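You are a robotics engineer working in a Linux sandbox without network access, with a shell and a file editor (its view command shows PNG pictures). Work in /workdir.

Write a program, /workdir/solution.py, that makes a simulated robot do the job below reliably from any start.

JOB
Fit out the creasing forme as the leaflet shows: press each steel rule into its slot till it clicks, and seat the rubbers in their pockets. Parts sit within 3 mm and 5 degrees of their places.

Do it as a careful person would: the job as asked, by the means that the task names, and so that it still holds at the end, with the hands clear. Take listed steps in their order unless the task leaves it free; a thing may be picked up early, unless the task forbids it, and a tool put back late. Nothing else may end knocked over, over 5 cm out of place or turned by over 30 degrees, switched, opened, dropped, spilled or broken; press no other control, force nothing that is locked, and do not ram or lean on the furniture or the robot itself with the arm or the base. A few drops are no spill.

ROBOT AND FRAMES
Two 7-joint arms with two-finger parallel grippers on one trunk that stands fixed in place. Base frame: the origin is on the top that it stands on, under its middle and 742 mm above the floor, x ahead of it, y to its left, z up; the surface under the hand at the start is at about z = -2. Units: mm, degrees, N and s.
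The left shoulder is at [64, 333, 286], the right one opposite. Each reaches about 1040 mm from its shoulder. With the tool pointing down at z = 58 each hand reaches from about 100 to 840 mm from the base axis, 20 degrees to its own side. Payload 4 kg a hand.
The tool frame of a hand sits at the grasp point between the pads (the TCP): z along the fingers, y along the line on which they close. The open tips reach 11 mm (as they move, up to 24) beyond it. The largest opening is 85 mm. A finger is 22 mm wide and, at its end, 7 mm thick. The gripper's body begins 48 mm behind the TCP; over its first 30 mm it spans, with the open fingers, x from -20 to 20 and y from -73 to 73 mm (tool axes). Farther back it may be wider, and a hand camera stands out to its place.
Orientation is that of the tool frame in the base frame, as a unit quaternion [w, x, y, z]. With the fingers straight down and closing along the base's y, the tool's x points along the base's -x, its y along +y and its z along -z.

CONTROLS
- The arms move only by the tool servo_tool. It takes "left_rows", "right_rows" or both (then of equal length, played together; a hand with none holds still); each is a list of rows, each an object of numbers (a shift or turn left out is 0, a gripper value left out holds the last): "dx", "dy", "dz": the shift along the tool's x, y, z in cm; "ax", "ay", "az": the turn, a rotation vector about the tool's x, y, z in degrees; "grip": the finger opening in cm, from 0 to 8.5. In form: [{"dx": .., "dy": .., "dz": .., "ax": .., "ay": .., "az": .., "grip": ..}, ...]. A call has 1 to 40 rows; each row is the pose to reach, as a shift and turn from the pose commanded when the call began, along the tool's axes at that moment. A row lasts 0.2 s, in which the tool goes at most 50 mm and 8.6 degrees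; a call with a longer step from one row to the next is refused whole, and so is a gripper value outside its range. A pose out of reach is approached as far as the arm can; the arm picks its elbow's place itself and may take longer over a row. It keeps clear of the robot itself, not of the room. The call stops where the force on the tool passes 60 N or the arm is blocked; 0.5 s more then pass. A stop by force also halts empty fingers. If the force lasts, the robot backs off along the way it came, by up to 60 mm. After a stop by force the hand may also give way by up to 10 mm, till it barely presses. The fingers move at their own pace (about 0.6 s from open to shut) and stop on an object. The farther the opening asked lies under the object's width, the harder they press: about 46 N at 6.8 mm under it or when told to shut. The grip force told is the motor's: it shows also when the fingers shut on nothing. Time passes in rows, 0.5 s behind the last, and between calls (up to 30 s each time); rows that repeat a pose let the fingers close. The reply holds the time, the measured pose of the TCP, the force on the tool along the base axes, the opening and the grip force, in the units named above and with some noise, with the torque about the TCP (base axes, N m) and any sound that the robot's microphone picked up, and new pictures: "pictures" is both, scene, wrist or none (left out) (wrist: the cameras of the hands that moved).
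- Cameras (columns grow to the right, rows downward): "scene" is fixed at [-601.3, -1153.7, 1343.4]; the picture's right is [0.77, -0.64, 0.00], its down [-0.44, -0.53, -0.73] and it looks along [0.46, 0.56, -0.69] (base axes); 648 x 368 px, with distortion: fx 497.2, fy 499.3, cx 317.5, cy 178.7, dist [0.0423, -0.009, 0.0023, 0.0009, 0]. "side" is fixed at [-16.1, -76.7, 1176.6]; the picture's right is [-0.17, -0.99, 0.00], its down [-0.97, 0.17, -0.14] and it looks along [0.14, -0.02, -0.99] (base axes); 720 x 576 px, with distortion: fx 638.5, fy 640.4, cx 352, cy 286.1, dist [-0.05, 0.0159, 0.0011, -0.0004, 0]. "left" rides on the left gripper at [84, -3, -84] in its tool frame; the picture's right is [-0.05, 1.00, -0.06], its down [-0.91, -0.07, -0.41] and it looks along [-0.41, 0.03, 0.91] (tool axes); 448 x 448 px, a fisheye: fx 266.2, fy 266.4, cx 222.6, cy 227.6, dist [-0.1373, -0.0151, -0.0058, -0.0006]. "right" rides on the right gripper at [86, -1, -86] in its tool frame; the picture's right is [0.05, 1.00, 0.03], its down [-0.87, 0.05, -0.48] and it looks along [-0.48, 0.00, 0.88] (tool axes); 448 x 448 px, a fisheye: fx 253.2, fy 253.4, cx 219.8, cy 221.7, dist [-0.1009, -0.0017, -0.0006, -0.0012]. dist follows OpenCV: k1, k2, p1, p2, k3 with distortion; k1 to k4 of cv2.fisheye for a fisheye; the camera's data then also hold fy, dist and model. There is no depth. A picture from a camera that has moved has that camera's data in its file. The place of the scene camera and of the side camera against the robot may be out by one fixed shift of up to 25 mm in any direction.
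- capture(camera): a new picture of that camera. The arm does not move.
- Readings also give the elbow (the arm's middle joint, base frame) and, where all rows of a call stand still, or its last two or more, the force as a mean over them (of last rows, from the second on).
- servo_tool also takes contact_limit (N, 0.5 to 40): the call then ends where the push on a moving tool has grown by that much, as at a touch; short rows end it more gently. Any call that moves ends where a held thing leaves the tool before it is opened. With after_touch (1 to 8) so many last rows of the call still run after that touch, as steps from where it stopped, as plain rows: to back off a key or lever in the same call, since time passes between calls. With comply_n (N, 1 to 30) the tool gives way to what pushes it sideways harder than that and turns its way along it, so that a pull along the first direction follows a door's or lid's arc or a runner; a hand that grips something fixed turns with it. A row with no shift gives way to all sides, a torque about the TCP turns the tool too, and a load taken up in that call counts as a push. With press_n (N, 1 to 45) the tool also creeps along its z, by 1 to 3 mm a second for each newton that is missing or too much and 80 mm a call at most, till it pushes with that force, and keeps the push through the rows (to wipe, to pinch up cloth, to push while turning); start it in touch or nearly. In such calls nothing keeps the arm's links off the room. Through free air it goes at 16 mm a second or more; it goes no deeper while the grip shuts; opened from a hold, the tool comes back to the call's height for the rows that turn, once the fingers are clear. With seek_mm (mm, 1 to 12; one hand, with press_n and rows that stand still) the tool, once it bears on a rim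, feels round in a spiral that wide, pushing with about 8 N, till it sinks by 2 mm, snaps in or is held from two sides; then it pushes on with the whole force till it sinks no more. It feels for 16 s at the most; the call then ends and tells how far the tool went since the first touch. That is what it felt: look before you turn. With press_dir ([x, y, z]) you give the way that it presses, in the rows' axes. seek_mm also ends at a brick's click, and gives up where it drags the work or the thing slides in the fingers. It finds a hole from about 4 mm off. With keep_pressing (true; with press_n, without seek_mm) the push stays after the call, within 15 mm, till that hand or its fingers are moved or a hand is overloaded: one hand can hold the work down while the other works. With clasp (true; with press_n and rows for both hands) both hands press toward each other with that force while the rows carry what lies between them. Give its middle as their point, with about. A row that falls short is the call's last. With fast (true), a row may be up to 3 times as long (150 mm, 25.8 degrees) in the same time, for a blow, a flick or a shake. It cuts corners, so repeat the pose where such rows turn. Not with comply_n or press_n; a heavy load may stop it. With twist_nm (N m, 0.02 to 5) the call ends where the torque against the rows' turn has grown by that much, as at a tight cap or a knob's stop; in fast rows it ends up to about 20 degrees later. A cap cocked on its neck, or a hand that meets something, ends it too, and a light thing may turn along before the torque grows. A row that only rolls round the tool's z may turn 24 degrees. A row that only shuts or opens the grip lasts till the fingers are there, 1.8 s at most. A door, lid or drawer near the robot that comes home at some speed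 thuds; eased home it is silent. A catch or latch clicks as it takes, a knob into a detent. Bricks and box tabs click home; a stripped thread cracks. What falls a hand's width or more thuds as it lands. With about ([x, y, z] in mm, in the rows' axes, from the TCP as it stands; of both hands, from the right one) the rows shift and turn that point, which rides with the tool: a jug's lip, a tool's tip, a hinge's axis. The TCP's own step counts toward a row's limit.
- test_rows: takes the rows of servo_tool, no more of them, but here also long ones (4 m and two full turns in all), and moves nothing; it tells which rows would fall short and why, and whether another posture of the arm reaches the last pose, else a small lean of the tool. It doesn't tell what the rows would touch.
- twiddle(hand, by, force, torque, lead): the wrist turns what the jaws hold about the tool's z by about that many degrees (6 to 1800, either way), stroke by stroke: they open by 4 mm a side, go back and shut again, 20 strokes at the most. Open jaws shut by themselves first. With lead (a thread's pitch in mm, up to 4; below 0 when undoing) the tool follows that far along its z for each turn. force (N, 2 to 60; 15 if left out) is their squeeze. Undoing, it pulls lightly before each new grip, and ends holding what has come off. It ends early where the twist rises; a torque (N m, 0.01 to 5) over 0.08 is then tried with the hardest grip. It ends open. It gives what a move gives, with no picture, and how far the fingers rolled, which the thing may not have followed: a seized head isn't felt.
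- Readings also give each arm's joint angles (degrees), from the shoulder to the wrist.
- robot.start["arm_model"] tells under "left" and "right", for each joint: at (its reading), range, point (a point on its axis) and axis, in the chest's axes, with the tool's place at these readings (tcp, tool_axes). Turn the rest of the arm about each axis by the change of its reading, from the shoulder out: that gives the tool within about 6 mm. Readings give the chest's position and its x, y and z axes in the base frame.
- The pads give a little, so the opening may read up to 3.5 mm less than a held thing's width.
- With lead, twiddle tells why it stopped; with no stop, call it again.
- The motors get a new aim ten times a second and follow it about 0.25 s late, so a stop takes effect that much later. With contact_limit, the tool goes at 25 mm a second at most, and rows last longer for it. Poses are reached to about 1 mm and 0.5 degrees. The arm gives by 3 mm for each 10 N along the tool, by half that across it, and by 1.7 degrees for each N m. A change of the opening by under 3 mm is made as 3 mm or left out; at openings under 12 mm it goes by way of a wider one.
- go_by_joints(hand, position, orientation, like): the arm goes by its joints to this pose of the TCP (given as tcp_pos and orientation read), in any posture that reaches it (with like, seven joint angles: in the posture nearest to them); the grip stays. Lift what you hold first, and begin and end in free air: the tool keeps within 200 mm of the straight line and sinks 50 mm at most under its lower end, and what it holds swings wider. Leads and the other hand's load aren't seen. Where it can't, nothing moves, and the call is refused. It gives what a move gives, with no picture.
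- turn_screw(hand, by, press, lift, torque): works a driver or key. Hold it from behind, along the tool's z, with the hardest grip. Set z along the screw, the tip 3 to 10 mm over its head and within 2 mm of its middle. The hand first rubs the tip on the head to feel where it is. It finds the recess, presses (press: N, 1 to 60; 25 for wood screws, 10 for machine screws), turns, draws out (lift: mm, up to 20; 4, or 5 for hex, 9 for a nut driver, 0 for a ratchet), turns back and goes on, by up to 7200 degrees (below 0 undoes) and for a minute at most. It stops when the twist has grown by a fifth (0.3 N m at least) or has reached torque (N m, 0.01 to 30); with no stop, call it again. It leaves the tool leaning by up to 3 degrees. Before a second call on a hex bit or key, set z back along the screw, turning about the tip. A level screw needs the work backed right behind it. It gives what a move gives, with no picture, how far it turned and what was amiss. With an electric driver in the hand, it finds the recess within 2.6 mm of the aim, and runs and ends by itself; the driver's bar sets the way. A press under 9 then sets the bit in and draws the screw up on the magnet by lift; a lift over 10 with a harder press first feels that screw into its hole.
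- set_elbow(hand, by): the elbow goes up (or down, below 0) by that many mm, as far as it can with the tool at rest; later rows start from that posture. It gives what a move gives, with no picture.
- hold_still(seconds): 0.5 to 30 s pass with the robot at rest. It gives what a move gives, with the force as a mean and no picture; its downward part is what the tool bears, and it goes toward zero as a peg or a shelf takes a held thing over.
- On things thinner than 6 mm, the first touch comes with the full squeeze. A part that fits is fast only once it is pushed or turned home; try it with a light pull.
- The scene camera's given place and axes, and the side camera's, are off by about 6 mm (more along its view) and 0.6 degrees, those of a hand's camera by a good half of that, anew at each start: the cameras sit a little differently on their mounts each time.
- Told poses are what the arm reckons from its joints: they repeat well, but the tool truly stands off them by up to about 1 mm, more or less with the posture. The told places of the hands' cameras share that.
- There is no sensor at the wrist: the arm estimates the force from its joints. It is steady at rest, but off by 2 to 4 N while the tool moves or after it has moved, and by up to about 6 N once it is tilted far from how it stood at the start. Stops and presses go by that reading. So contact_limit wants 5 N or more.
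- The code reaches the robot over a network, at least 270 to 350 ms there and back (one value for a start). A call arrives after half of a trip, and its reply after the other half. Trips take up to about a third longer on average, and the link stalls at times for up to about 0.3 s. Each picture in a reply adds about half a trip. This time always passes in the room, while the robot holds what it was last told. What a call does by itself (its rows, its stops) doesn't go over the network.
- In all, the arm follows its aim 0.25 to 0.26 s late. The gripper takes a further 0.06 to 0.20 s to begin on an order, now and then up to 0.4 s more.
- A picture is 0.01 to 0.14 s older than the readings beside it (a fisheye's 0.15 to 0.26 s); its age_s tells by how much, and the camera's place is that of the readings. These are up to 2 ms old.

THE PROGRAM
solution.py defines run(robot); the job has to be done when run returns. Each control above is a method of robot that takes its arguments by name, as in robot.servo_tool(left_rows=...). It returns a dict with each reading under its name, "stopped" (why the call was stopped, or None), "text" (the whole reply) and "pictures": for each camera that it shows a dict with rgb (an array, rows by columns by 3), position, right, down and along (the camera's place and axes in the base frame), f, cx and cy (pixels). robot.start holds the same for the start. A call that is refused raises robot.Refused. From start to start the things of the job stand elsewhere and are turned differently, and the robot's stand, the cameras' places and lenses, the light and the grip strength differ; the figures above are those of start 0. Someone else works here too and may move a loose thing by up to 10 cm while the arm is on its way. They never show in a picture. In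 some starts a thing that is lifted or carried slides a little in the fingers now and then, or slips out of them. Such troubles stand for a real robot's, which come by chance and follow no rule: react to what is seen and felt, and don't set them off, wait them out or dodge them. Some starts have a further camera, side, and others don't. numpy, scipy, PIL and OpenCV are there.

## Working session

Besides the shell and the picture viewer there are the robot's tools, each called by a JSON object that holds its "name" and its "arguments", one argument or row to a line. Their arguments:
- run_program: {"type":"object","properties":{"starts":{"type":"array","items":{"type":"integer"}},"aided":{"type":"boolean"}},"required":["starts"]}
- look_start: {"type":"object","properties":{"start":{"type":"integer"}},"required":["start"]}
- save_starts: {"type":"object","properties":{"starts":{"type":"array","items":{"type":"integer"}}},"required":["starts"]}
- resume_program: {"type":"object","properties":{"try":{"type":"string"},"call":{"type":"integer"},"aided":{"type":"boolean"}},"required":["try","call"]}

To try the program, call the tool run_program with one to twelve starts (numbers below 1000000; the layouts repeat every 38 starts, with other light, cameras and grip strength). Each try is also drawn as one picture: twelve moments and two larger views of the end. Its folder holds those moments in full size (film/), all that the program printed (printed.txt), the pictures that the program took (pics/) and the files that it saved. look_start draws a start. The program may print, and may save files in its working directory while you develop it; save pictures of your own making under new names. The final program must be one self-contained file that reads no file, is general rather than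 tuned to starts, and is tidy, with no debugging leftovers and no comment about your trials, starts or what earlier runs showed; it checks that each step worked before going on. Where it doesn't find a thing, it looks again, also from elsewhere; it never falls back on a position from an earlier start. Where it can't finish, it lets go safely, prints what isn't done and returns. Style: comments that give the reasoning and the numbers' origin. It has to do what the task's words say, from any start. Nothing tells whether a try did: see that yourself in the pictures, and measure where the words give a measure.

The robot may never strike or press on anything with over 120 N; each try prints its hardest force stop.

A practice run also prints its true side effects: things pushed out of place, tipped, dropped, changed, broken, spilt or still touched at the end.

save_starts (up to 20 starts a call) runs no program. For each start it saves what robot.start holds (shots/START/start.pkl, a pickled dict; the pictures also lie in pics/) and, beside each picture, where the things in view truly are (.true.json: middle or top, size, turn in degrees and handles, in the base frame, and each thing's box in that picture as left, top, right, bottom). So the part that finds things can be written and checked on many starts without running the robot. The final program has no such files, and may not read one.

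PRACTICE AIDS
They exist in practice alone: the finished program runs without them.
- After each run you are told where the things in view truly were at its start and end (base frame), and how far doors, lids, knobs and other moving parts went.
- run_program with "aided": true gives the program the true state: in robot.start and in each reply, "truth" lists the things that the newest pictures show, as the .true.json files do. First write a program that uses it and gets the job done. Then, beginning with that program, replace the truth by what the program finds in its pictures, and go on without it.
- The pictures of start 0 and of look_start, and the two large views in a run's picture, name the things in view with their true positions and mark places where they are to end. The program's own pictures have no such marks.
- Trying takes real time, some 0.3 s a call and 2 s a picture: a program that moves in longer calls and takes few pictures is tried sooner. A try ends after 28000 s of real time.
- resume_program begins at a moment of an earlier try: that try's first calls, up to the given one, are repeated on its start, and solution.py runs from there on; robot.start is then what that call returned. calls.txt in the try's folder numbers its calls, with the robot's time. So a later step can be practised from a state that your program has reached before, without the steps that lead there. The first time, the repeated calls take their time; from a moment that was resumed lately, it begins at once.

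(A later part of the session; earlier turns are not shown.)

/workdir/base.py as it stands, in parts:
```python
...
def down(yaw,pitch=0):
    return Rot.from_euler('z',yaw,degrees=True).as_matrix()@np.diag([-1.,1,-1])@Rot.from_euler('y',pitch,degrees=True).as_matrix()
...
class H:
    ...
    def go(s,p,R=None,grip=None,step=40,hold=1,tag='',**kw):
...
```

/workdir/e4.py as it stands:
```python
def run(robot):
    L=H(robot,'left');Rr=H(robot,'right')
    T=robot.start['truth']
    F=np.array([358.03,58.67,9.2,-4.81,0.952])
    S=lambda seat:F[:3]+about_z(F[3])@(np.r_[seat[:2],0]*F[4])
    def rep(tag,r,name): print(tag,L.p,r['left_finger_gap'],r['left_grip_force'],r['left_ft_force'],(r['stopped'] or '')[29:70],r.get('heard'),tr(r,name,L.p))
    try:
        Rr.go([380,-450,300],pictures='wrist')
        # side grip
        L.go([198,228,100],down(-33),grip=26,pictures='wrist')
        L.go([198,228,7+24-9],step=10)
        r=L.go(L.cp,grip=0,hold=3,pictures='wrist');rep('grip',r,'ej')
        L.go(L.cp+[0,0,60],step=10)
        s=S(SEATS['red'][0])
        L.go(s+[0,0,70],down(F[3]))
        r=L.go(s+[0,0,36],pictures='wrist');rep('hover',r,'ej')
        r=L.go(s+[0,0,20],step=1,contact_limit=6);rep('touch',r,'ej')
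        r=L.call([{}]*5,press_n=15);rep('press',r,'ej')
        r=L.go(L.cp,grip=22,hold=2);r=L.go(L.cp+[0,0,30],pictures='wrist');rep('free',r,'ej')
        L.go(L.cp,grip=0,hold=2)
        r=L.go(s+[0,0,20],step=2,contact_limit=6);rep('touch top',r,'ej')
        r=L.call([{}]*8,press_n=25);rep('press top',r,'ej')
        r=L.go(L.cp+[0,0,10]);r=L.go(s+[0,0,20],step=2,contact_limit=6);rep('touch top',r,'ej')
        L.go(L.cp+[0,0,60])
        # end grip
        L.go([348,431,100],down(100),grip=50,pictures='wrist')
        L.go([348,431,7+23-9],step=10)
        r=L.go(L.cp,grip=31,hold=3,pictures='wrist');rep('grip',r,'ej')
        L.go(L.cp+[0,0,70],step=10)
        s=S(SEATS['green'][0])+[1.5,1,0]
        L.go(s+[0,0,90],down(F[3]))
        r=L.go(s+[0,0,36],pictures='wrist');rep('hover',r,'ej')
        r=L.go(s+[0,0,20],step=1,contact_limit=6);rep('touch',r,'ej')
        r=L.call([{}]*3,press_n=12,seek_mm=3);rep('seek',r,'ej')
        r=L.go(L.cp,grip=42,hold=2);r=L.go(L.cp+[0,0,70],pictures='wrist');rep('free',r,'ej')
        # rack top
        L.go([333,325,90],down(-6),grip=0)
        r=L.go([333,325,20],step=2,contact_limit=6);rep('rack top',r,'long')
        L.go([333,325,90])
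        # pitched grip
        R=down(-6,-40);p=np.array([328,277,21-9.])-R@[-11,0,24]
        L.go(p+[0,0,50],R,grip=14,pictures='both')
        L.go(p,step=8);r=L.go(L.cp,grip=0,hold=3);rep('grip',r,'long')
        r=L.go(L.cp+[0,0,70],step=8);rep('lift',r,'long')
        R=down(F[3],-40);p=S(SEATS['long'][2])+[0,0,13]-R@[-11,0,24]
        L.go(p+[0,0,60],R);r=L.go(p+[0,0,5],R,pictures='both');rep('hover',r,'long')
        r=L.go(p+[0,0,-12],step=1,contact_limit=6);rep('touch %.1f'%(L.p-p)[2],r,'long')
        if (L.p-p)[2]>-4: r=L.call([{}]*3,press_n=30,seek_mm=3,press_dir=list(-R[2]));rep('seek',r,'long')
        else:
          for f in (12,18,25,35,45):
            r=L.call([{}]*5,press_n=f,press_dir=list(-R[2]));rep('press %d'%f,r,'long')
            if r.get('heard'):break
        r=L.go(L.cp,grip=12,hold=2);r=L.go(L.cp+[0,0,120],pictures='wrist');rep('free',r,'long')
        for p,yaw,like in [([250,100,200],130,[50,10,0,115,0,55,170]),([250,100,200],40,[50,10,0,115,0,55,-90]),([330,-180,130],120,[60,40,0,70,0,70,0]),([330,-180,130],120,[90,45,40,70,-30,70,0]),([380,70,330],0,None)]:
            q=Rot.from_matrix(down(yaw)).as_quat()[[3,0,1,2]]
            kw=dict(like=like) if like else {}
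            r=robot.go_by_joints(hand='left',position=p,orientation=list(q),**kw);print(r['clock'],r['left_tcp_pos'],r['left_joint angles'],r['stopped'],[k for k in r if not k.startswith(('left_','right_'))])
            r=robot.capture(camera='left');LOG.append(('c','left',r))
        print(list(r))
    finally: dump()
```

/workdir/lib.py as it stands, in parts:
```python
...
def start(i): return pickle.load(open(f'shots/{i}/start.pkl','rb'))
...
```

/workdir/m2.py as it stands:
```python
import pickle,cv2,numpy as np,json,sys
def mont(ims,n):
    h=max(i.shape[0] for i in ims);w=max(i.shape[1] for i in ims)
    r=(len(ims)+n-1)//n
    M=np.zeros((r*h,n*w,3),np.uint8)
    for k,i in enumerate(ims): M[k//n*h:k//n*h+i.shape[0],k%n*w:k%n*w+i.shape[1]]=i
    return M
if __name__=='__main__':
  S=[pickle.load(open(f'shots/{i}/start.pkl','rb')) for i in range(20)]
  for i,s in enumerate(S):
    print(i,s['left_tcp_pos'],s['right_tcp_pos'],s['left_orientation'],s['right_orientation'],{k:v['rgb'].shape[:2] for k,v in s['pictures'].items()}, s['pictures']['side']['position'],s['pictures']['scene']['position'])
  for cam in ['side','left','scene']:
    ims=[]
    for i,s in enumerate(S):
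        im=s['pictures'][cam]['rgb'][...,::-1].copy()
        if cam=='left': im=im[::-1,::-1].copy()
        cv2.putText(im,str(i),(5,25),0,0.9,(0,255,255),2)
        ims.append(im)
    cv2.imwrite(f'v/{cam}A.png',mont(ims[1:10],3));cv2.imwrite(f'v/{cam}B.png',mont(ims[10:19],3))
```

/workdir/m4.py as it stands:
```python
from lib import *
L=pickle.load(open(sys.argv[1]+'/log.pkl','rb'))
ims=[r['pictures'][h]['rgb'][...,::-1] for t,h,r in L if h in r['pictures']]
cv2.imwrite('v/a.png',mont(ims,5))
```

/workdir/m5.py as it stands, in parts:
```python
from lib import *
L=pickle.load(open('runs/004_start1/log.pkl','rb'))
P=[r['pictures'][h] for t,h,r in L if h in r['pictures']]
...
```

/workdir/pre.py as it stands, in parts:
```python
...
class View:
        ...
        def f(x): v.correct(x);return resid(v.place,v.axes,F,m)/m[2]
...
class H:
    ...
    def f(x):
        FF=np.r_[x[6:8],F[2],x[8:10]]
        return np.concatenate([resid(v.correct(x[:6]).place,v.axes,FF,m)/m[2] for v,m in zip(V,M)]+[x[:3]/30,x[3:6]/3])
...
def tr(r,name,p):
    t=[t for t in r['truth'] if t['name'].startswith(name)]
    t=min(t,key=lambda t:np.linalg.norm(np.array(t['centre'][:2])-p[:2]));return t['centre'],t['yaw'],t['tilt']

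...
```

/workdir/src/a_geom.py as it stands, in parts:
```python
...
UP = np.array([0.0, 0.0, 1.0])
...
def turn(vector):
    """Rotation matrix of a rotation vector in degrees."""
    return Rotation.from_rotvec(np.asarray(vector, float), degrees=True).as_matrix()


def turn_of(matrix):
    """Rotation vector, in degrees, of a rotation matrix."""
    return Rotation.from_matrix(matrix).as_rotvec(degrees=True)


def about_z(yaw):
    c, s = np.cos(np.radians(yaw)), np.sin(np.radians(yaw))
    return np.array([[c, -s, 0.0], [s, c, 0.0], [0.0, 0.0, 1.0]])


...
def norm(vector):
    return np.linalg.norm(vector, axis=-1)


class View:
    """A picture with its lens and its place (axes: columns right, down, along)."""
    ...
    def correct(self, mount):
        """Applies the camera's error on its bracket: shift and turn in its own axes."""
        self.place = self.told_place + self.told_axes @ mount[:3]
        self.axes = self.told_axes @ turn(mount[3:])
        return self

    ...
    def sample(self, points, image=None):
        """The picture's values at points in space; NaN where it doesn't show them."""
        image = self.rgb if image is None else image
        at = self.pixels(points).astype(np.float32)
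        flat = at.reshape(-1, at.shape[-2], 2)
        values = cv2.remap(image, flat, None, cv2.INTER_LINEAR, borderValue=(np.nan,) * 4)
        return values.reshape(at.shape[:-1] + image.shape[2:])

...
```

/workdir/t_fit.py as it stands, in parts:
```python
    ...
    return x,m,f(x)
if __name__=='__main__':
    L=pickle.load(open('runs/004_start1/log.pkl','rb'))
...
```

View /workdir/v/a.png

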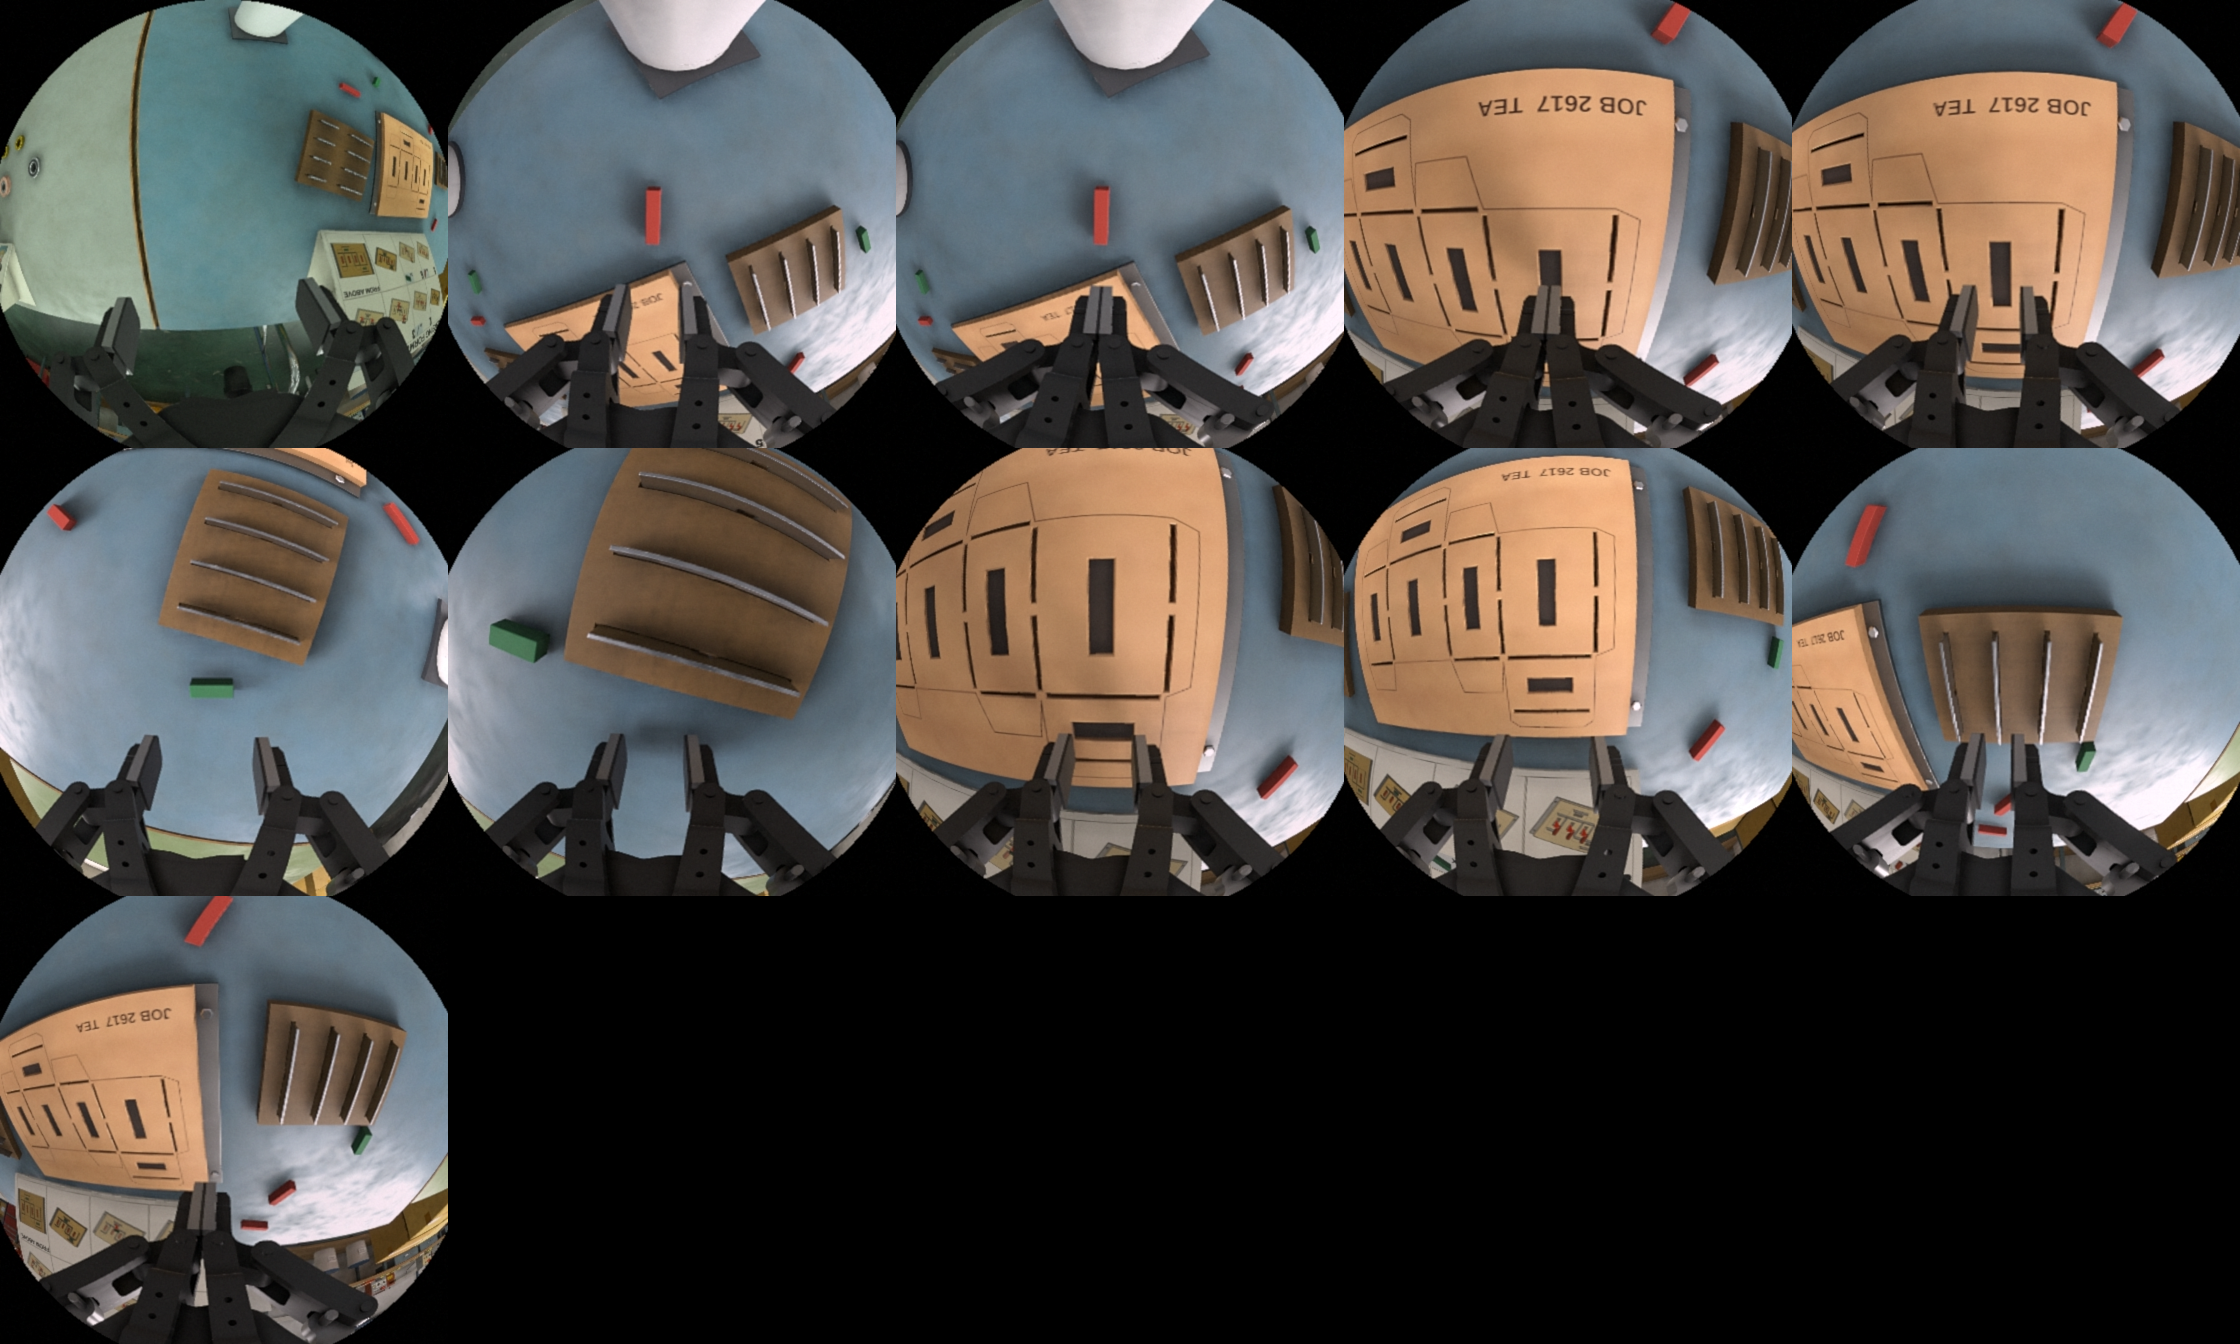

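```bash
cd /workdir; cat > src/d_kin.py <<'E'


# ---------------------------------------------------------------- the arms

# Link lengths and joint ranges as robot.start["arm_model"] gives them. The right arm is the
# mirror image of the left, so one set of formulae serves both.
SHOULDER = np.array([60.0, 330.0, 286.0])
UPPER_ARM, FOREARM, WRIST_TO_TCP = 420.8, 314.3, 309.4
SHOULDER_OFFSET, ELBOW_OFFSET = 11.8, 12.8
JOINT_MAX = np.array([175.0, 126, 175, 145, 175, 117, 175])
JOINT_MIN = np.array([-175.0, -126, -175, 2, -175, -117, -175])
MIRROR = {"left": np.eye(3), "right": np.diag([1.0, -1.0, 1.0])}
OTHER = {"left": "right", "right": "left"}
FINGERS_DOWN = np.diag([1.0, -1.0, -1.0])


def tool_axes(yaw, pitch=0.0, roll=0.0):
    """Fingers down with the camera's side facing yaw; pitch leans the wrist away from it."""
    return about_z(yaw) @ FINGERS_DOWN @ turn([roll, 0, 0]) @ turn([0, pitch, 0])


def tip_reach(opening):
    """How far the tips lie beyond the TCP: a 57 mm swing link gives the stated 24 and 11 mm."""
    return 57 * np.sqrt(1 - (opening / 114 - 0.103) ** 2) - 32.7


def joint_turns(axis, angles):
    """Rotation matrices about y (1) or z (2) for an array of angles."""
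    i, j = (axis + 1) % 3, (axis + 2) % 3
    out = np.zeros(np.shape(angles) + (3, 3))
    out[..., axis, axis] = 1
    out[..., i, i] = out[..., j, j] = np.cos(np.radians(angles))
    out[..., j, i] = np.sin(np.radians(angles))
    out[..., i, j] = -out[..., j, i]
    return out


def forward(side, joints):
    """Elbow, wrist, TCP and tool axes for rows of joint angles."""
    q = np.moveaxis(np.asarray(joints, float), -1, 0)
    upper = joint_turns(2, -q[0]) @ joint_turns(1, q[1])
    fore = upper @ joint_turns(2, q[2]) @ joint_turns(1, q[3])
    tool = fore @ joint_turns(2, q[4]) @ joint_turns(1, q[5]) @ joint_turns(2, q[6] + 180)
    elbow = SHOULDER + upper @ [0, SHOULDER_OFFSET, UPPER_ARM]
    wrist = elbow + fore @ [0, ELBOW_OFFSET, FOREARM]
    tcp = wrist + WRIST_TO_TCP * tool[..., 2]
    mirror = MIRROR[side]
    return elbow @ mirror, wrist @ mirror, tcp @ mirror, mirror @ tool @ mirror


def aim(frames, direction, sign):
    """The turns about z and then y that bring the z of frames onto a direction."""
    x, y, z = np.einsum("nij,ni->jn", frames, direction)
    swing = np.degrees(np.arctan2(sign * y, sign * x))
    bend = sign * np.degrees(np.arctan2(np.hypot(x, y), z))
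    return swing, bend, frames @ joint_turns(2, swing) @ joint_turns(1, bend)


# Every posture is an elbow swivel (0 is straight up) with a choice of shoulder and wrist side.
SWIVEL, SHOULDER_SIDE, WRIST_SIDE = np.array(list(itertools.product(
    (-65, -50, -35, -22, -10, 10, 22, 35, 50, 65), (1, -1), (1, -1))), float).T


def postures(side, position, axes):
    """Joint angles for a tool pose, one row for each posture; ranges aren't checked here."""
    mirror = MIRROR[side]
    tool = np.broadcast_to(mirror @ axes @ mirror, (len(SWIVEL), 3, 3))
    goal = (position - WRIST_TO_TCP * axes[:, 2]) @ mirror - SHOULDER
    swivel = np.radians(SWIVEL)[:, None]
    span = np.broadcast_to(goal, (len(SWIVEL), 3))
    for _ in range(3):  # The links' small sideways offsets are taken up by iteration.
        length = norm(span)[:, None]
        way = span / length
        across = np.cross(UP, way)
        across /= norm(across)[:, None] + 1e-9
        cos = np.clip((UPPER_ARM ** 2 + length ** 2 - FOREARM ** 2) / (2 * UPPER_ARM * length), -1, 1)
        out = np.cos(swivel) * np.cross(way, across) + np.sin(swivel) * across
        elbow = UPPER_ARM * (cos * way + np.sqrt(1 - cos ** 2) * out)
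        q1, q2, upper = aim(np.broadcast_to(np.eye(3), tool.shape), elbow, SHOULDER_SIDE)
        q3, q4, fore = aim(upper, span - elbow, 1)
        span = goal - SHOULDER_OFFSET * upper[..., 1] - ELBOW_OFFSET * fore[..., 1]
    q5, q6, hand = aim(fore, tool[..., 2], WRIST_SIDE)
    q7 = aim(hand, tool[..., 0], -1)[0]
    return np.stack([-q1, q2, q3, q4, q5, q6, q7], -1)


def joint_room(joints):
    """Degrees left to each joint's nearer end; a nearly straight elbow counts as at its end."""
    return np.minimum(JOINT_MAX - joints, joints - JOINT_MIN - [0, 0, 0, 12, 0, 0, 0])
E
cat > t_kin.py <<'E'
exec(open('src/a_geom.py').read());exec(open('src/d_kin.py').read())
from lib import start,pickle
import time
np.set_printoptions(precision=1,suppress=True,linewidth=150)
R=[start(i) for i in range(28)]+[r for t,h,r in pickle.load(open('runs/007_start1/log.pkl','rb'))]
E=[]
for r in R:
    for h in MIRROR:
        q=r[h+'_joint angles'];e,w,p,A=forward(h,q);o=r[h+'_orientation'];B=Rotation.from_quat(o[1:]+o[:1]).as_matrix()
        Q=postures(h,p,A);f=forward(h,Q)
        E.append((norm(p-r[h+'_tcp_pos']),norm(turn_of(A@B.T)),norm(f[2]-p).max(),abs(f[3]-A).max()))
print(np.max(E,0),np.median(E,0))
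t=time.time()
for i in range(100):postures(h,p,A)
print((time.time()-t)*10,'ms')
for r in R[28:]: print(r['left_tcp_pos'],r['left_joint angles']) if r['pictures'] else 0
print(R[29]['text'][-400:])
E
python3 t_kin.py
```

```text
[26.9  0.2  0.3  0. ] [25.9  0.1  0.   0. ]
0.3921389579772949 ms
[414.1, 199.4, 335.0] [-32.4, 26.8, -79.8, 89.5, 26.4, 85.9, 131.7]
[214.3, 225.3, 118.1] [-30.2, 30.3, -86.2, 144.8, 46.5, 43.7, 117.6]
[214.9, 224.6, 115.9] [-29.3, 31.9, -86.5, 144.9, 48.3, 44.6, 115.1]
[364.4, 139.0, 45.8] [-5.3, 48.1, -56.2, 120.9, 59.6, 45.9, 95.4]
[364.3, 138.3, 55.0] [-6.0, 46.8, -57.2, 120.9, 58.2, 46.2, 96.4]
[348.3, 431.4, 100.1] [-51.8, 26.8, -42.3, 128.2, 31.6, 35.6, 66.0]
[348.6, 430.8, 21.3] [-37.4, 36.6, -24.4, 132.3, 47.5, 19.7, 51.6]
[436.5, 132.7, 46.0] [-7.3, 53.0, -56.3, 108.4, 56.9, 52.4, 106.7]
[441.6, 136.0, 99.9] [-10.5, 48.3, -61.2, 105.4, 50.0, 58.4, 114.3]
[325.7, 313.2, 85.9] [-46.6, 33.7, -67.8, 145.1, 76.6, 33.2, 101.2]
[331.0, 216.6, 128.9] [-28.8, 35.4, -86.1, 144.9, 79.6, 50.8, 69.1]
0.0, -0.001, 1.0, 0.0]
right_ft_force: [-0.6, 1.5, 0.7]
right_torque: [-0.31, -0.22, -0.09]
right_finger_gap: 85.2
right_grip_force: 0.0
right_joint angles: [-80.4, 22.0, -80.5, 100.3, 22.3, 76.9, 175.4]
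right_elbow: [74.8, -481.0, 678.0]
left joints allow a turn about the tool's z of: [100.0, -330.0]
chest position: [0.0, 0.1, 285.8]
chest axes: [[1.0, 0.0, 0.0], [0.0, 1.0, 0.0], [0.0, 0.0, 1.0]]
```

```bash
cd /workdir; cat >> t_kin.py <<'E'
def f(x):
    global SHOULDER,UPPER_ARM,FOREARM,WRIST_TO_TCP,SHOULDER_OFFSET,ELBOW_OFFSET
    SHOULDER=x[:3];UPPER_ARM,FOREARM,WRIST_TO_TCP,SHOULDER_OFFSET,ELBOW_OFFSET=x[3:]
    return np.concatenate([forward(h,r[h+'_joint angles'])[2]-r[h+'_tcp_pos'] for r in R for h in MIRROR])
r=least_squares(f,[60,330,286,420.8,314.3,309.4,11.8,12.8]);print(r.x,abs(r.fun).max())
E
python3 t_kin.py | tail -1
```

```text
[ 60.1 329.8 285.1 420.7 314.3 308.9  12.  -13.1] 0.8885606748521013
```

```bash
cd /workdir; sed -i 's/= 11.8, 12.8/= 11.8, -12.8/; s/330.0, 286.0/330.0, 285.5/' src/d_kin.py
python3 - <<'E'
s=open('e4.py').read()
s=s.replace("L.go([198,228,100],down(-33)","L.go([523,289,100],down(144)").replace("[198,228,7+24-9]","[523,289,7+24-9]")
s=s.replace("        # side grip\n","        L.go([400,250,250],down(144))\n")
s=s.replace("L.go(s+[0,0,70],down(F[3]))","L.go(s+[0,0,90],down(F[3]+170));L.go(s+[0,0,70],down(F[3]+180))")
s=s.replace("""        L.go([348,431,7+23-9],step=10)
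""","""        r=L.go([348,431,60],step=10,pictures='wrist');c,y,_=tr(r,'ej',L.p);L.go([c[0],c[1],60],down((y+90)%180))
        L.go([c[0],c[1],7+23-9],step=10)
""").replace("down(-6,-40)","down(-6,40)").replace("down(F[3],-40)","down(F[3],40)").replace("[-11,0,24]","[-11,0,24]").replace("r=robot.capture(camera='left');","print(forward('left',r['left_joint angles'])[0]);r=robot.capture(camera='left');")
s=s.replace("""[([250,100,200],130,[50,10,0,115,0,55,170]),([250,100,200],40,[50,10,0,115,0,55,-90]),([330,-180,130],120,[60,40,0,70,0,70,0]),([330,-180,130],120,[90,45,40,70,-30,70,0]),([380,70,330],0,None)]:""","""[([250,100,200],130,20),([250,100,200],20,20),([330,-180,130],120,20),([330,-180,130],120,8),([330,-180,130],120,9),([380,70,330],0,16),([380,70,330],0,18),([95,730,450],260,16)]:
            like=list(postures('left',np.array(p),down(yaw))[like]);print('like',np.array(like))""")
open('e4.py','w').write(s)
E
(cat src/a_geom.py src/d_kin.py; sed -n '2,/^if __name__/p' t_fit.py | head -n -1; cat base.py e2lib.py) > pre.py;cat pre.py e4.py > solution.py
```

```text
(no output)
```

{"name": "run_program", "arguments": {
  "starts": [1],
  "aided": true
}}

```text
start 1: the program ran to its end; ended at 190 s after 61 calls; force stops 0; side effects: none; picture: runs/008_start1/film.png
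truly, at the start (base frame, mm): ejection rubber middle [197.0, -157.0, 0.0], turned -13.0 degrees; ejection rubber middle [629.0, 252.0, 0.0], turned 160.0 degrees; ejection rubber middle [523.0, 289.0, 0.0], turned 54.0 degrees; ejection rubber middle [198.0, 228.0, 0.0], turned -123.0 degrees; ejection rubber middle [348.0, 431.0, 0.0], turned -170.0 degrees; ejection rubber middle [146.0, -60.0, 0.0], turned 145.0 degrees; long creasing rule middle [338.0, 373.0, 10.0], turned 84.0 degrees; long creasing rule middle [334.0, 341.0, 10.0], turned 84.0 degrees; long creasing rule middle [331.0, 309.0, 10.0], turned 84.0 degrees; long creasing rule middle [328.0, 277.0, 10.0], turned 84.0 degrees; medium creasing rule middle [306.0, -152.0, 10.0], turned 74.0 degrees; medium creasing rule middle [339.0, -161.0, 10.0], turned 74.0 degrees; medium creasing rule middle [372.0, -171.0, 10.0], turned 74.0 degrees; medium creasing rule middle [405.0, -180.0, 10.0], turned 74.0 degrees; short creasing rule middle [283.0, -231.0, 10.0], turned 74.0 degrees; short creasing rule middle [316.0, -240.0, 10.0], turned 74.0 degrees
truly, at the end (base frame, mm): ejection rubber middle [197.0, -157.0, 0.0], turned -13.0 degrees; ejection rubber middle [629.0, 252.0, 0.0], turned 160.0 degrees; ejection rubber middle [365.0, 138.0, 14.0], turned 85.0 degrees; ejection rubber middle [198.0, 228.0, 0.0], turned -123.0 degrees; ejection rubber middle [435.0, 132.0, 14.0], turned 85.0 degrees; ejection rubber middle [146.0, -60.0, 0.0], turned 145.0 degrees; long creasing rule middle [338.0, 374.0, 10.0], turned 84.0 degrees; long creasing rule middle [334.0, 342.0, 10.0], turned 84.0 degrees; long creasing rule middle [331.0, 310.0, 10.0], turned 84.0 degrees; long creasing rule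 middle [358.0, 59.0, 9.0], turned 85.0 degrees; medium creasing rule middle [306.0, -152.0, 10.0], turned 74.0 degrees; medium creasing rule middle [339.0, -161.0, 10.0], turned 74.0 degrees; medium creasing rule middle [372.0, -171.0, 10.0], turned 74.0 degrees; medium creasing rule middle [405.0, -180.0, 10.0], turned 74.0 degrees; short creasing rule middle [283.0, -231.0, 10.0], turned 74.0 degrees; short creasing rule middle [316.0, -240.0, 10.0], turned 74.0 degrees
0, 277.0, 80.0], 84.0, 0)
hover [364.5  58.7  52.3] 2.0 43.9 [2.0, -1.2, 0.4]  None ([358.0, 59.0, 25.0], 85.0, 0)
touch -9.7 [364.8  58.3  38. ] 2.0 44.1 [2.4, -1.2, 1.8] : the force on the tool changed by as muc None ([358.0, 59.0, 11.0], 85.0, 0)
press 12 [365.2  57.9  37.8] 2.0 43.4 [2.1, -0.4, 12.0]  None ([358.0, 58.0, 10.0], 85.0, 0)
press 18 [365.1  57.8  36.8] 2.0 43.3 [1.3, -0.1, 16.7]  snap ([358.0, 59.0, 9.0], 85.0, 0)
free [365.2  58.2 149.7] 12.0 0.0 [2.8, -1.0, 0.1]  None ([358.0, 59.0, 9.0], 85.0, 0)
like [  9.89  11.22 -46.33 119.99  10.19  52.65 -11.89]
122.2 [250.1, 100.4, 199.5] [10.8, 11.3, -45.2, 119.9, 9.9, 52.8, -11.3] None ['stopped', 'text', 'clock', 'chest position', 'chest axes', 'truth', 'pictures']
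[143.2  326.14 698.14]
like [  9.89  11.22 -46.33 119.99  10.19  52.65  98.11]
129.3 [250.0, 100.5, 199.7] [8.4, 11.7, -48.3, 119.9, 11.1, 52.8, 97.2] None ['stopped', 'text', 'clock', 'chest position', 'chest axes', 'truth', 'pictures']
[146.14 329.21 697.56]
like [ 55.09  45.98 -13.51  71.83  10.83  63.41  -9.47]
136.3 [329.8, -180.0, 129.9] [55.3, 46.1, -13.1, 71.6, 10.4, 63.7, -9.0] None ['stopped', 'text', 'clock', 'chest position', 'chest axes', 'truth', 'pictures']
[242.31  87.44 577.28]
like [ 84.29  50.63  45.57  73.38 -35.9   70.3   22.33]
140.2 [329.4, -180.1, 130.0] [83.1, 49.7, 42.5, 73.5, -33.5, 69.0, 20.9] None ['stopped', 'text', 'clock', 'chest position', 'chest axes', 'truth', 'pictures']
[110.27  12.81 557.67]
like [  84.29   50.63   45.57   73.38  144.1   -70.3  -157.67]
152.5 [330.2, -179.8, 130.2] [85.2, 51.5, 48.1, 73.1, 142.0, -71.5, -156.2] None ['stopped', 'text', 'clock', 'chest position', 'chest axes', 'truth', 'pictures']
[ 99.32   2.82 547.45]
like [ 62.06  14.84  30.68  86.62  -7.61  80.62 149.02]
170.5 [380.2, 70.2, 330.4] [62.2, 14.9, 31.0, 86.6, -7.7, 80.7, 149.2] None ['stopped', 'text', 'clock', 'chest position', 'chest axes', 'truth', 'pictures']
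[120.9  239.79 692.15]
like [-122.78  -15.83 -151.11   85.15   -7.67   80.99  151.95]
180.0 [380.2, 70.3, 329.9] [-117.7, -16.7, -144.1, 85.2, -9.6, 81.2, 154.1] None ['stopped', 'text', 'clock', 'chest position', 'chest axes', 'truth', 'pictures']
[105.76 217.45 688.55]
like [-64.58  13.24  29.01  66.23  -6.52 102.07  11.57]
189.2 [95.3, 729.7, 450.3] [-66.6, 13.2, 26.4, 66.0, -6.1, 102.2, 11.4] None ['stopped', 'text', 'clock', 'chest position', 'chest axes', 'truth', 'pictures']
[ 87.33 422.87 695.18]
['stopped', 'text', 'taken', 'truth', 'pictures']
```

```bash
cd /workdir; d=$(ls -d runs/* | tail -1); cut -c1-220 $d/printed.txt | head -24; python3 m4.py $d; python3 -c "
import cv2;a=cv2.imread('v/a.png');cv2.imwrite('v/a.png',cv2.resize(a,None,fx=.75,fy=.75,interpolation=cv2.INTER_AREA))"
```

```text
grip [522.9 288.8  22.4] 10.8 50.1 [0.3, -0.8, -0.2]  None ([523.0, 289.0, 0.0], 54.0, 0)
hover [364.2 138.   44.6] 10.8 50.2 [0.0, 0.4, -0.6]  None ([365.0, 138.0, 22.0], 85.0, 0)
touch [364.5 138.   38.4] 10.8 49.7 [-0.6, 0.1, -0.7] : the force on the tool changed by as muc None ([365.0, 138.0, 16.0], 85.0, 0)
press [364.4 137.5  36.5] 10.8 49.7 [-2.0, 1.9, 12.4]  None ([365.0, 138.0, 14.0], 85.0, 0)
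free [365.  138.2  60.5] 21.6 0.0 [0.4, -0.7, -1.7]  None ([365.0, 138.0, 14.0], 85.0, 0)
touch top [365.  138.5  45.3] 0.0 40.5 [0.7, -0.6, 0.3] : the force on the tool changed by as muc None ([365.0, 138.0, 14.0], 85.0, 0)
press top [365.1 138.4  44.8] 0.0 40.0 [-2.1, 3.1, 24.3]  None ([365.0, 138.0, 14.0], 85.0, 0)
touch top [364.4 138.   45.5] 0.0 40.5 [0.2, -0.5, 1.3]  the force on the tool changed by as much None ([365.0, 138.0, 14.0], 85.0, 0)
grip [347.6 431.   20.7] 33.6 13.3 [0.0, -0.2, -0.2]  None ([348.0, 431.0, 0.0], -170.0, 0)
hover [436.1 133.5  44.6] 33.2 13.5 [0.8, -0.7, -0.8]  None ([436.0, 134.0, 23.0], 85.0, 0)
touch [436.4 133.7  38.2] 33.6 13.4 [0.9, -0.6, -0.2] : the force on the tool changed by as muc None ([437.0, 134.0, 17.0], 85.0, 0)
seek [434.  131.8  35.3] 33.6 13.1 [1.2, -0.4, 0.1]  it sank and bears again, or is held from None ([435.0, 132.0, 14.0], 85.0, 1)
free [434.2 131.9 105.1] 41.6 0.1 [1.2, 1.2, -1.2]  None ([435.0, 132.0, 14.0], 85.0, 1)
rack top [333.3 324.7  31.3] 0.0 37.6 [0.6, 0.9, -0.5] : the force on the tool changed by as muc None ([331.0, 309.0, 10.0], 84.0, 0)
grip [334.3 277.   37.2] 2.0 44.0 [2.0, -0.5, 1.0]  None ([328.0, 278.0, 10.0], 84.0, 0)
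lift [334.5 276.3 107.7] 2.0 44.0 [1.2, -1.6, 0.7]  None ([328.0, 277.0, 80.0], 84.0, 0)
hover [364.5  58.7  52.3] 2.0 43.9 [2.0, -1.2, 0.4]  None ([358.0, 59.0, 25.0], 85.0, 0)
touch -9.7 [364.8  58.3  38. ] 2.0 44.1 [2.4, -1.2, 1.8] : the force on the tool changed by as muc None ([358.0, 59.0, 11.0], 85.0, 0)
press 12 [365.2  57.9  37.8] 2.0 43.4 [2.1, -0.4, 12.0]  None ([358.0, 58.0, 10.0], 85.0, 0)
press 18 [365.1  57.8  36.8] 2.0 43.3 [1.3, -0.1, 16.7]  snap ([358.0, 59.0, 9.0], 85.0, 0)
free [365.2  58.2 149.7] 12.0 0.0 [2.8, -1.0, 0.1]  None ([358.0, 59.0, 9.0], 85.0, 0)
like [  9.89  11.22 -46.33 119.99  10.19  52.65 -11.89]
122.2 [250.1, 100.4, 199.5] [10.8, 11.3, -45.2, 119.9, 9.9, 52.8, -11.3] None ['stopped', 'text', 'clock', 'chest position', 'chest axes', 'truth', 'pictures']
[143.2  326.14 698.14]
```

View /workdir/v/a.png

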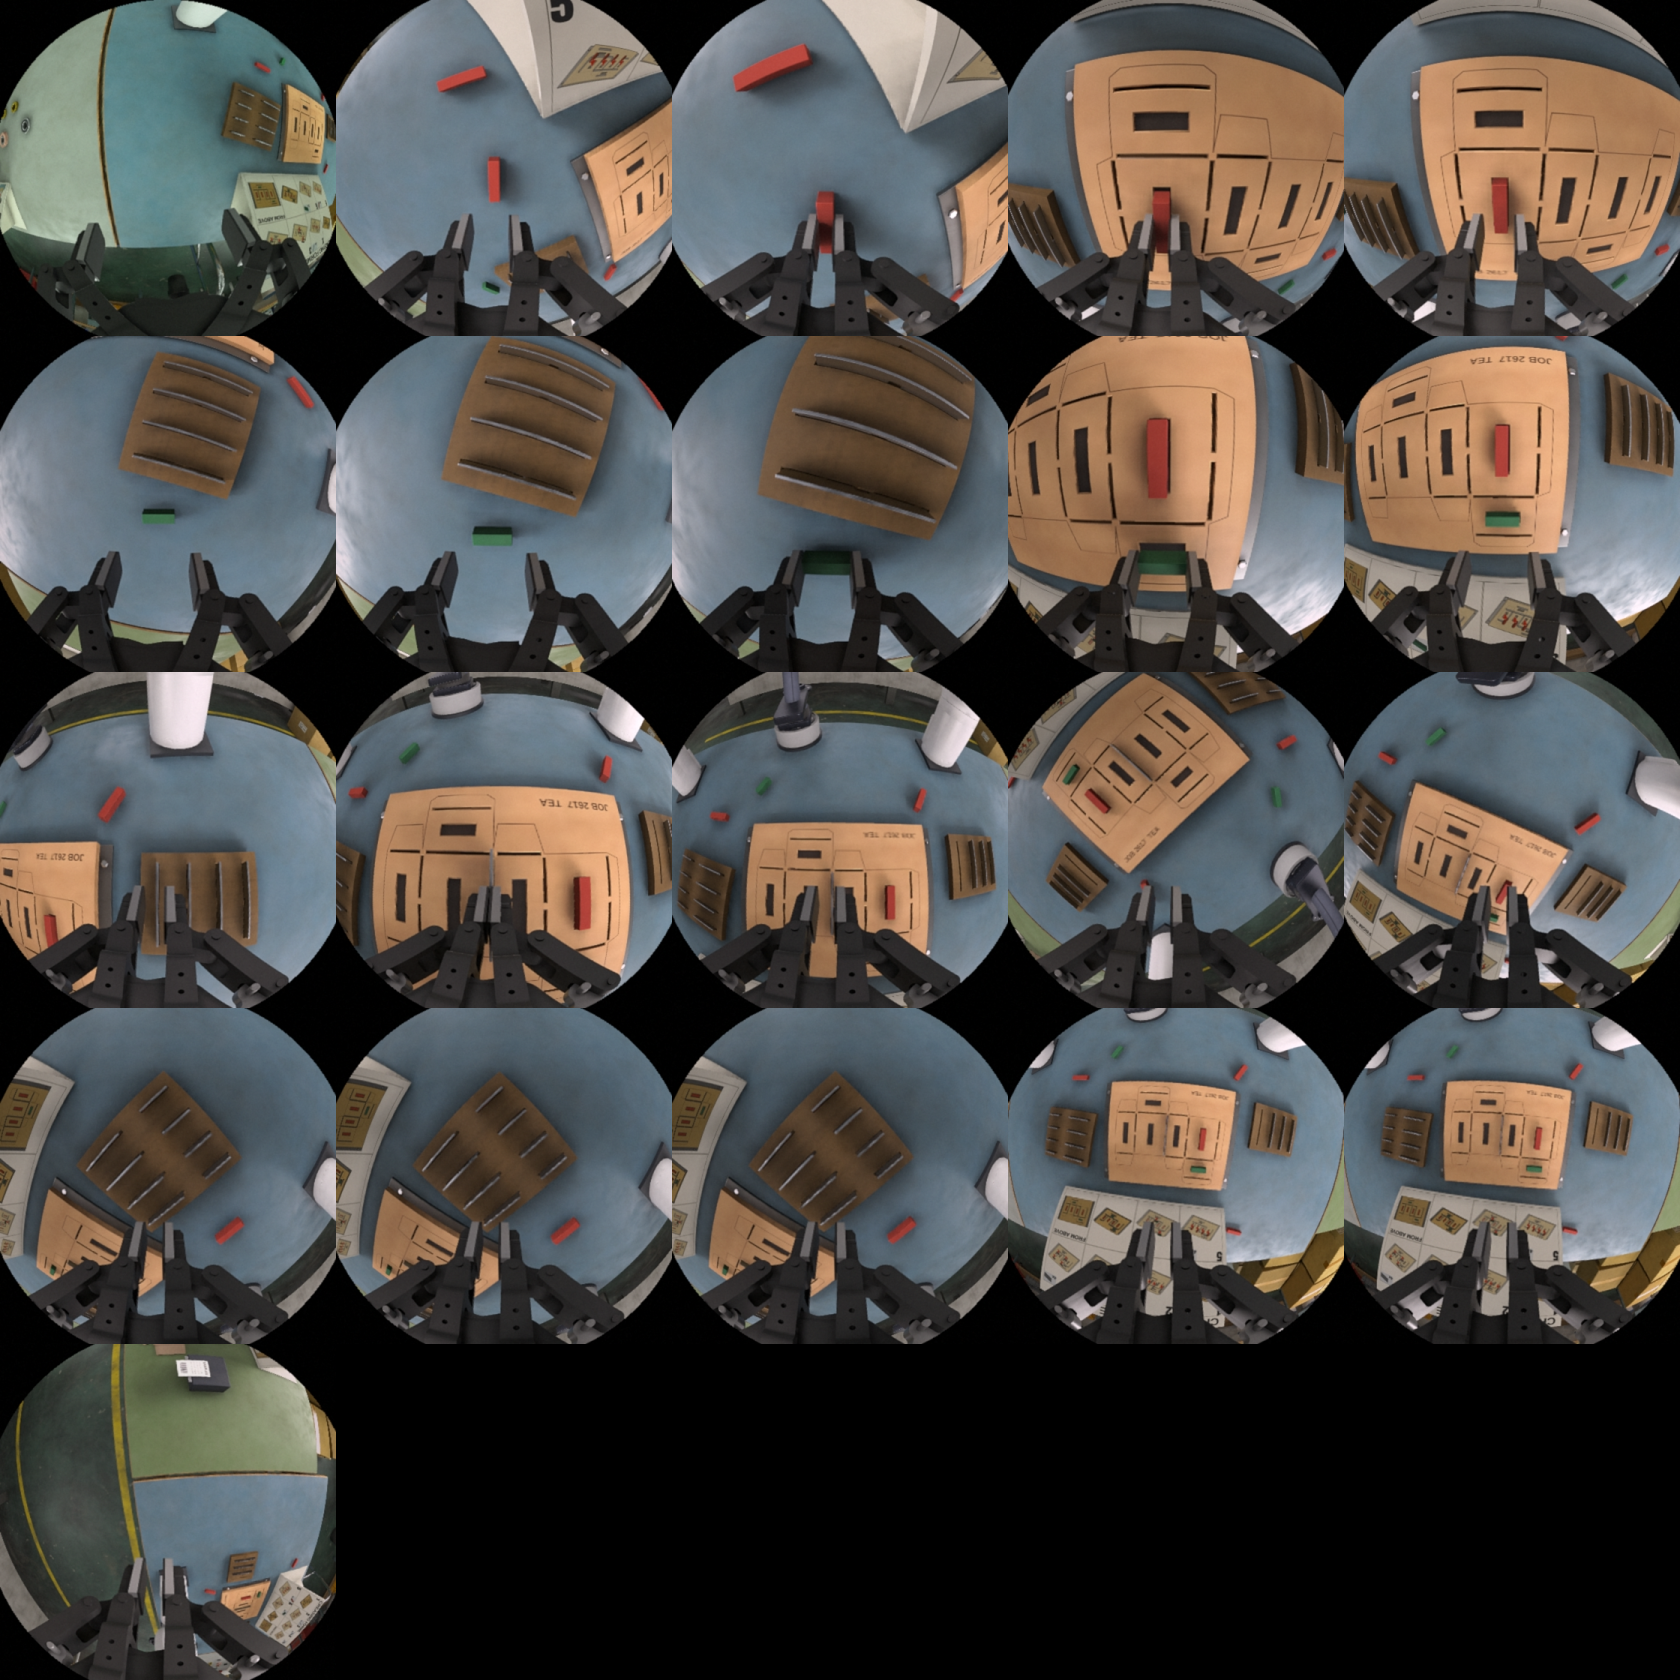

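```bash
cd /workdir; cat > m6.py <<'E'
exec(open('src/a_geom.py').read())
from lib import start,pickle,mont
mount=np.array([3.58,-1.25,-2.93,-0.13,0.42,-0.31])
V=[View(r['pictures'][h]).correct(mount) for t,h,r in pickle.load(open('runs/008_start1/log.pkl','rb')) if h in r['pictures']]
V4=[View(r['pictures'][h]).correct(mount) for t,h,r in pickle.load(open('runs/004_start1/log.pkl','rb')) if h in r['pictures']]
def plane(v,o,a,b,ra,rb,res,g=20):
    A,B=np.meshgrid(np.arange(*ra,res),np.arange(*rb,res)[::-1])
    im=np.nan_to_num(v.sample(o+A[...,None]*a+B[...,None]*b))[...,::-1].astype(np.uint8).copy()
    for x in range(ra[0],ra[1],g):
        for y in range(rb[0],rb[1],g):
            cv2.circle(im,(int((x-ra[0])/res),int((rb[1]-y)/res)-1),1,(0,255,255) if x and y else (255,0,255),-1)
            if y==rb[0] and x%(2*g)==0: cv2.putText(im,str(x),(int((x-ra[0])/res)-8,im.shape[0]-3),0,.35,(255,255,255))
            if x==ra[0] and y%(2*g)==0: cv2.putText(im,str(y),(0,int((rb[1]-y)/res)+4),0,.35,(255,255,255))
    return im
if __name__=='__main__':
  s=.952
  R=about_z(-6)*s;a=plane(V4[7],np.array([332.8,325,7.3]),R[:,0],R[:,1],(-100,100),(-100,100),0.36,10)
  R=about_z(74)*s;b=plane(V[15],np.array([355.5,-166,7.3]),R[:,0],R[:,1],(-130,70),(-100,100),0.36,10)
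  R=about_z(-4.81)*s;c=plane(V4[0],np.array([358,58.67,9.2]),R[:,0],R[:,1],(-200,200),(-200,200),0.72)
  S=start(15);d=plane(View(S['pictures']['scene']),np.zeros(3),np.eye(3)[0],UP,(-250,250),(-50,450),0.9,25)
  S=start(10);e=plane(View(S['pictures']['scene']),np.zeros(3),np.eye(3)[0],UP,(-250,250),(-50,450),0.9,25)
  f=plane(V[13],np.zeros(3),np.eye(3)[0],np.eye(3)[1],(-250,250),(-250,250),0.9,25)
  cv2.imwrite('v/a.png',mont([a,b,c,d,e,f],3))
E
python3 m6.py
```

```text
(no output)
```

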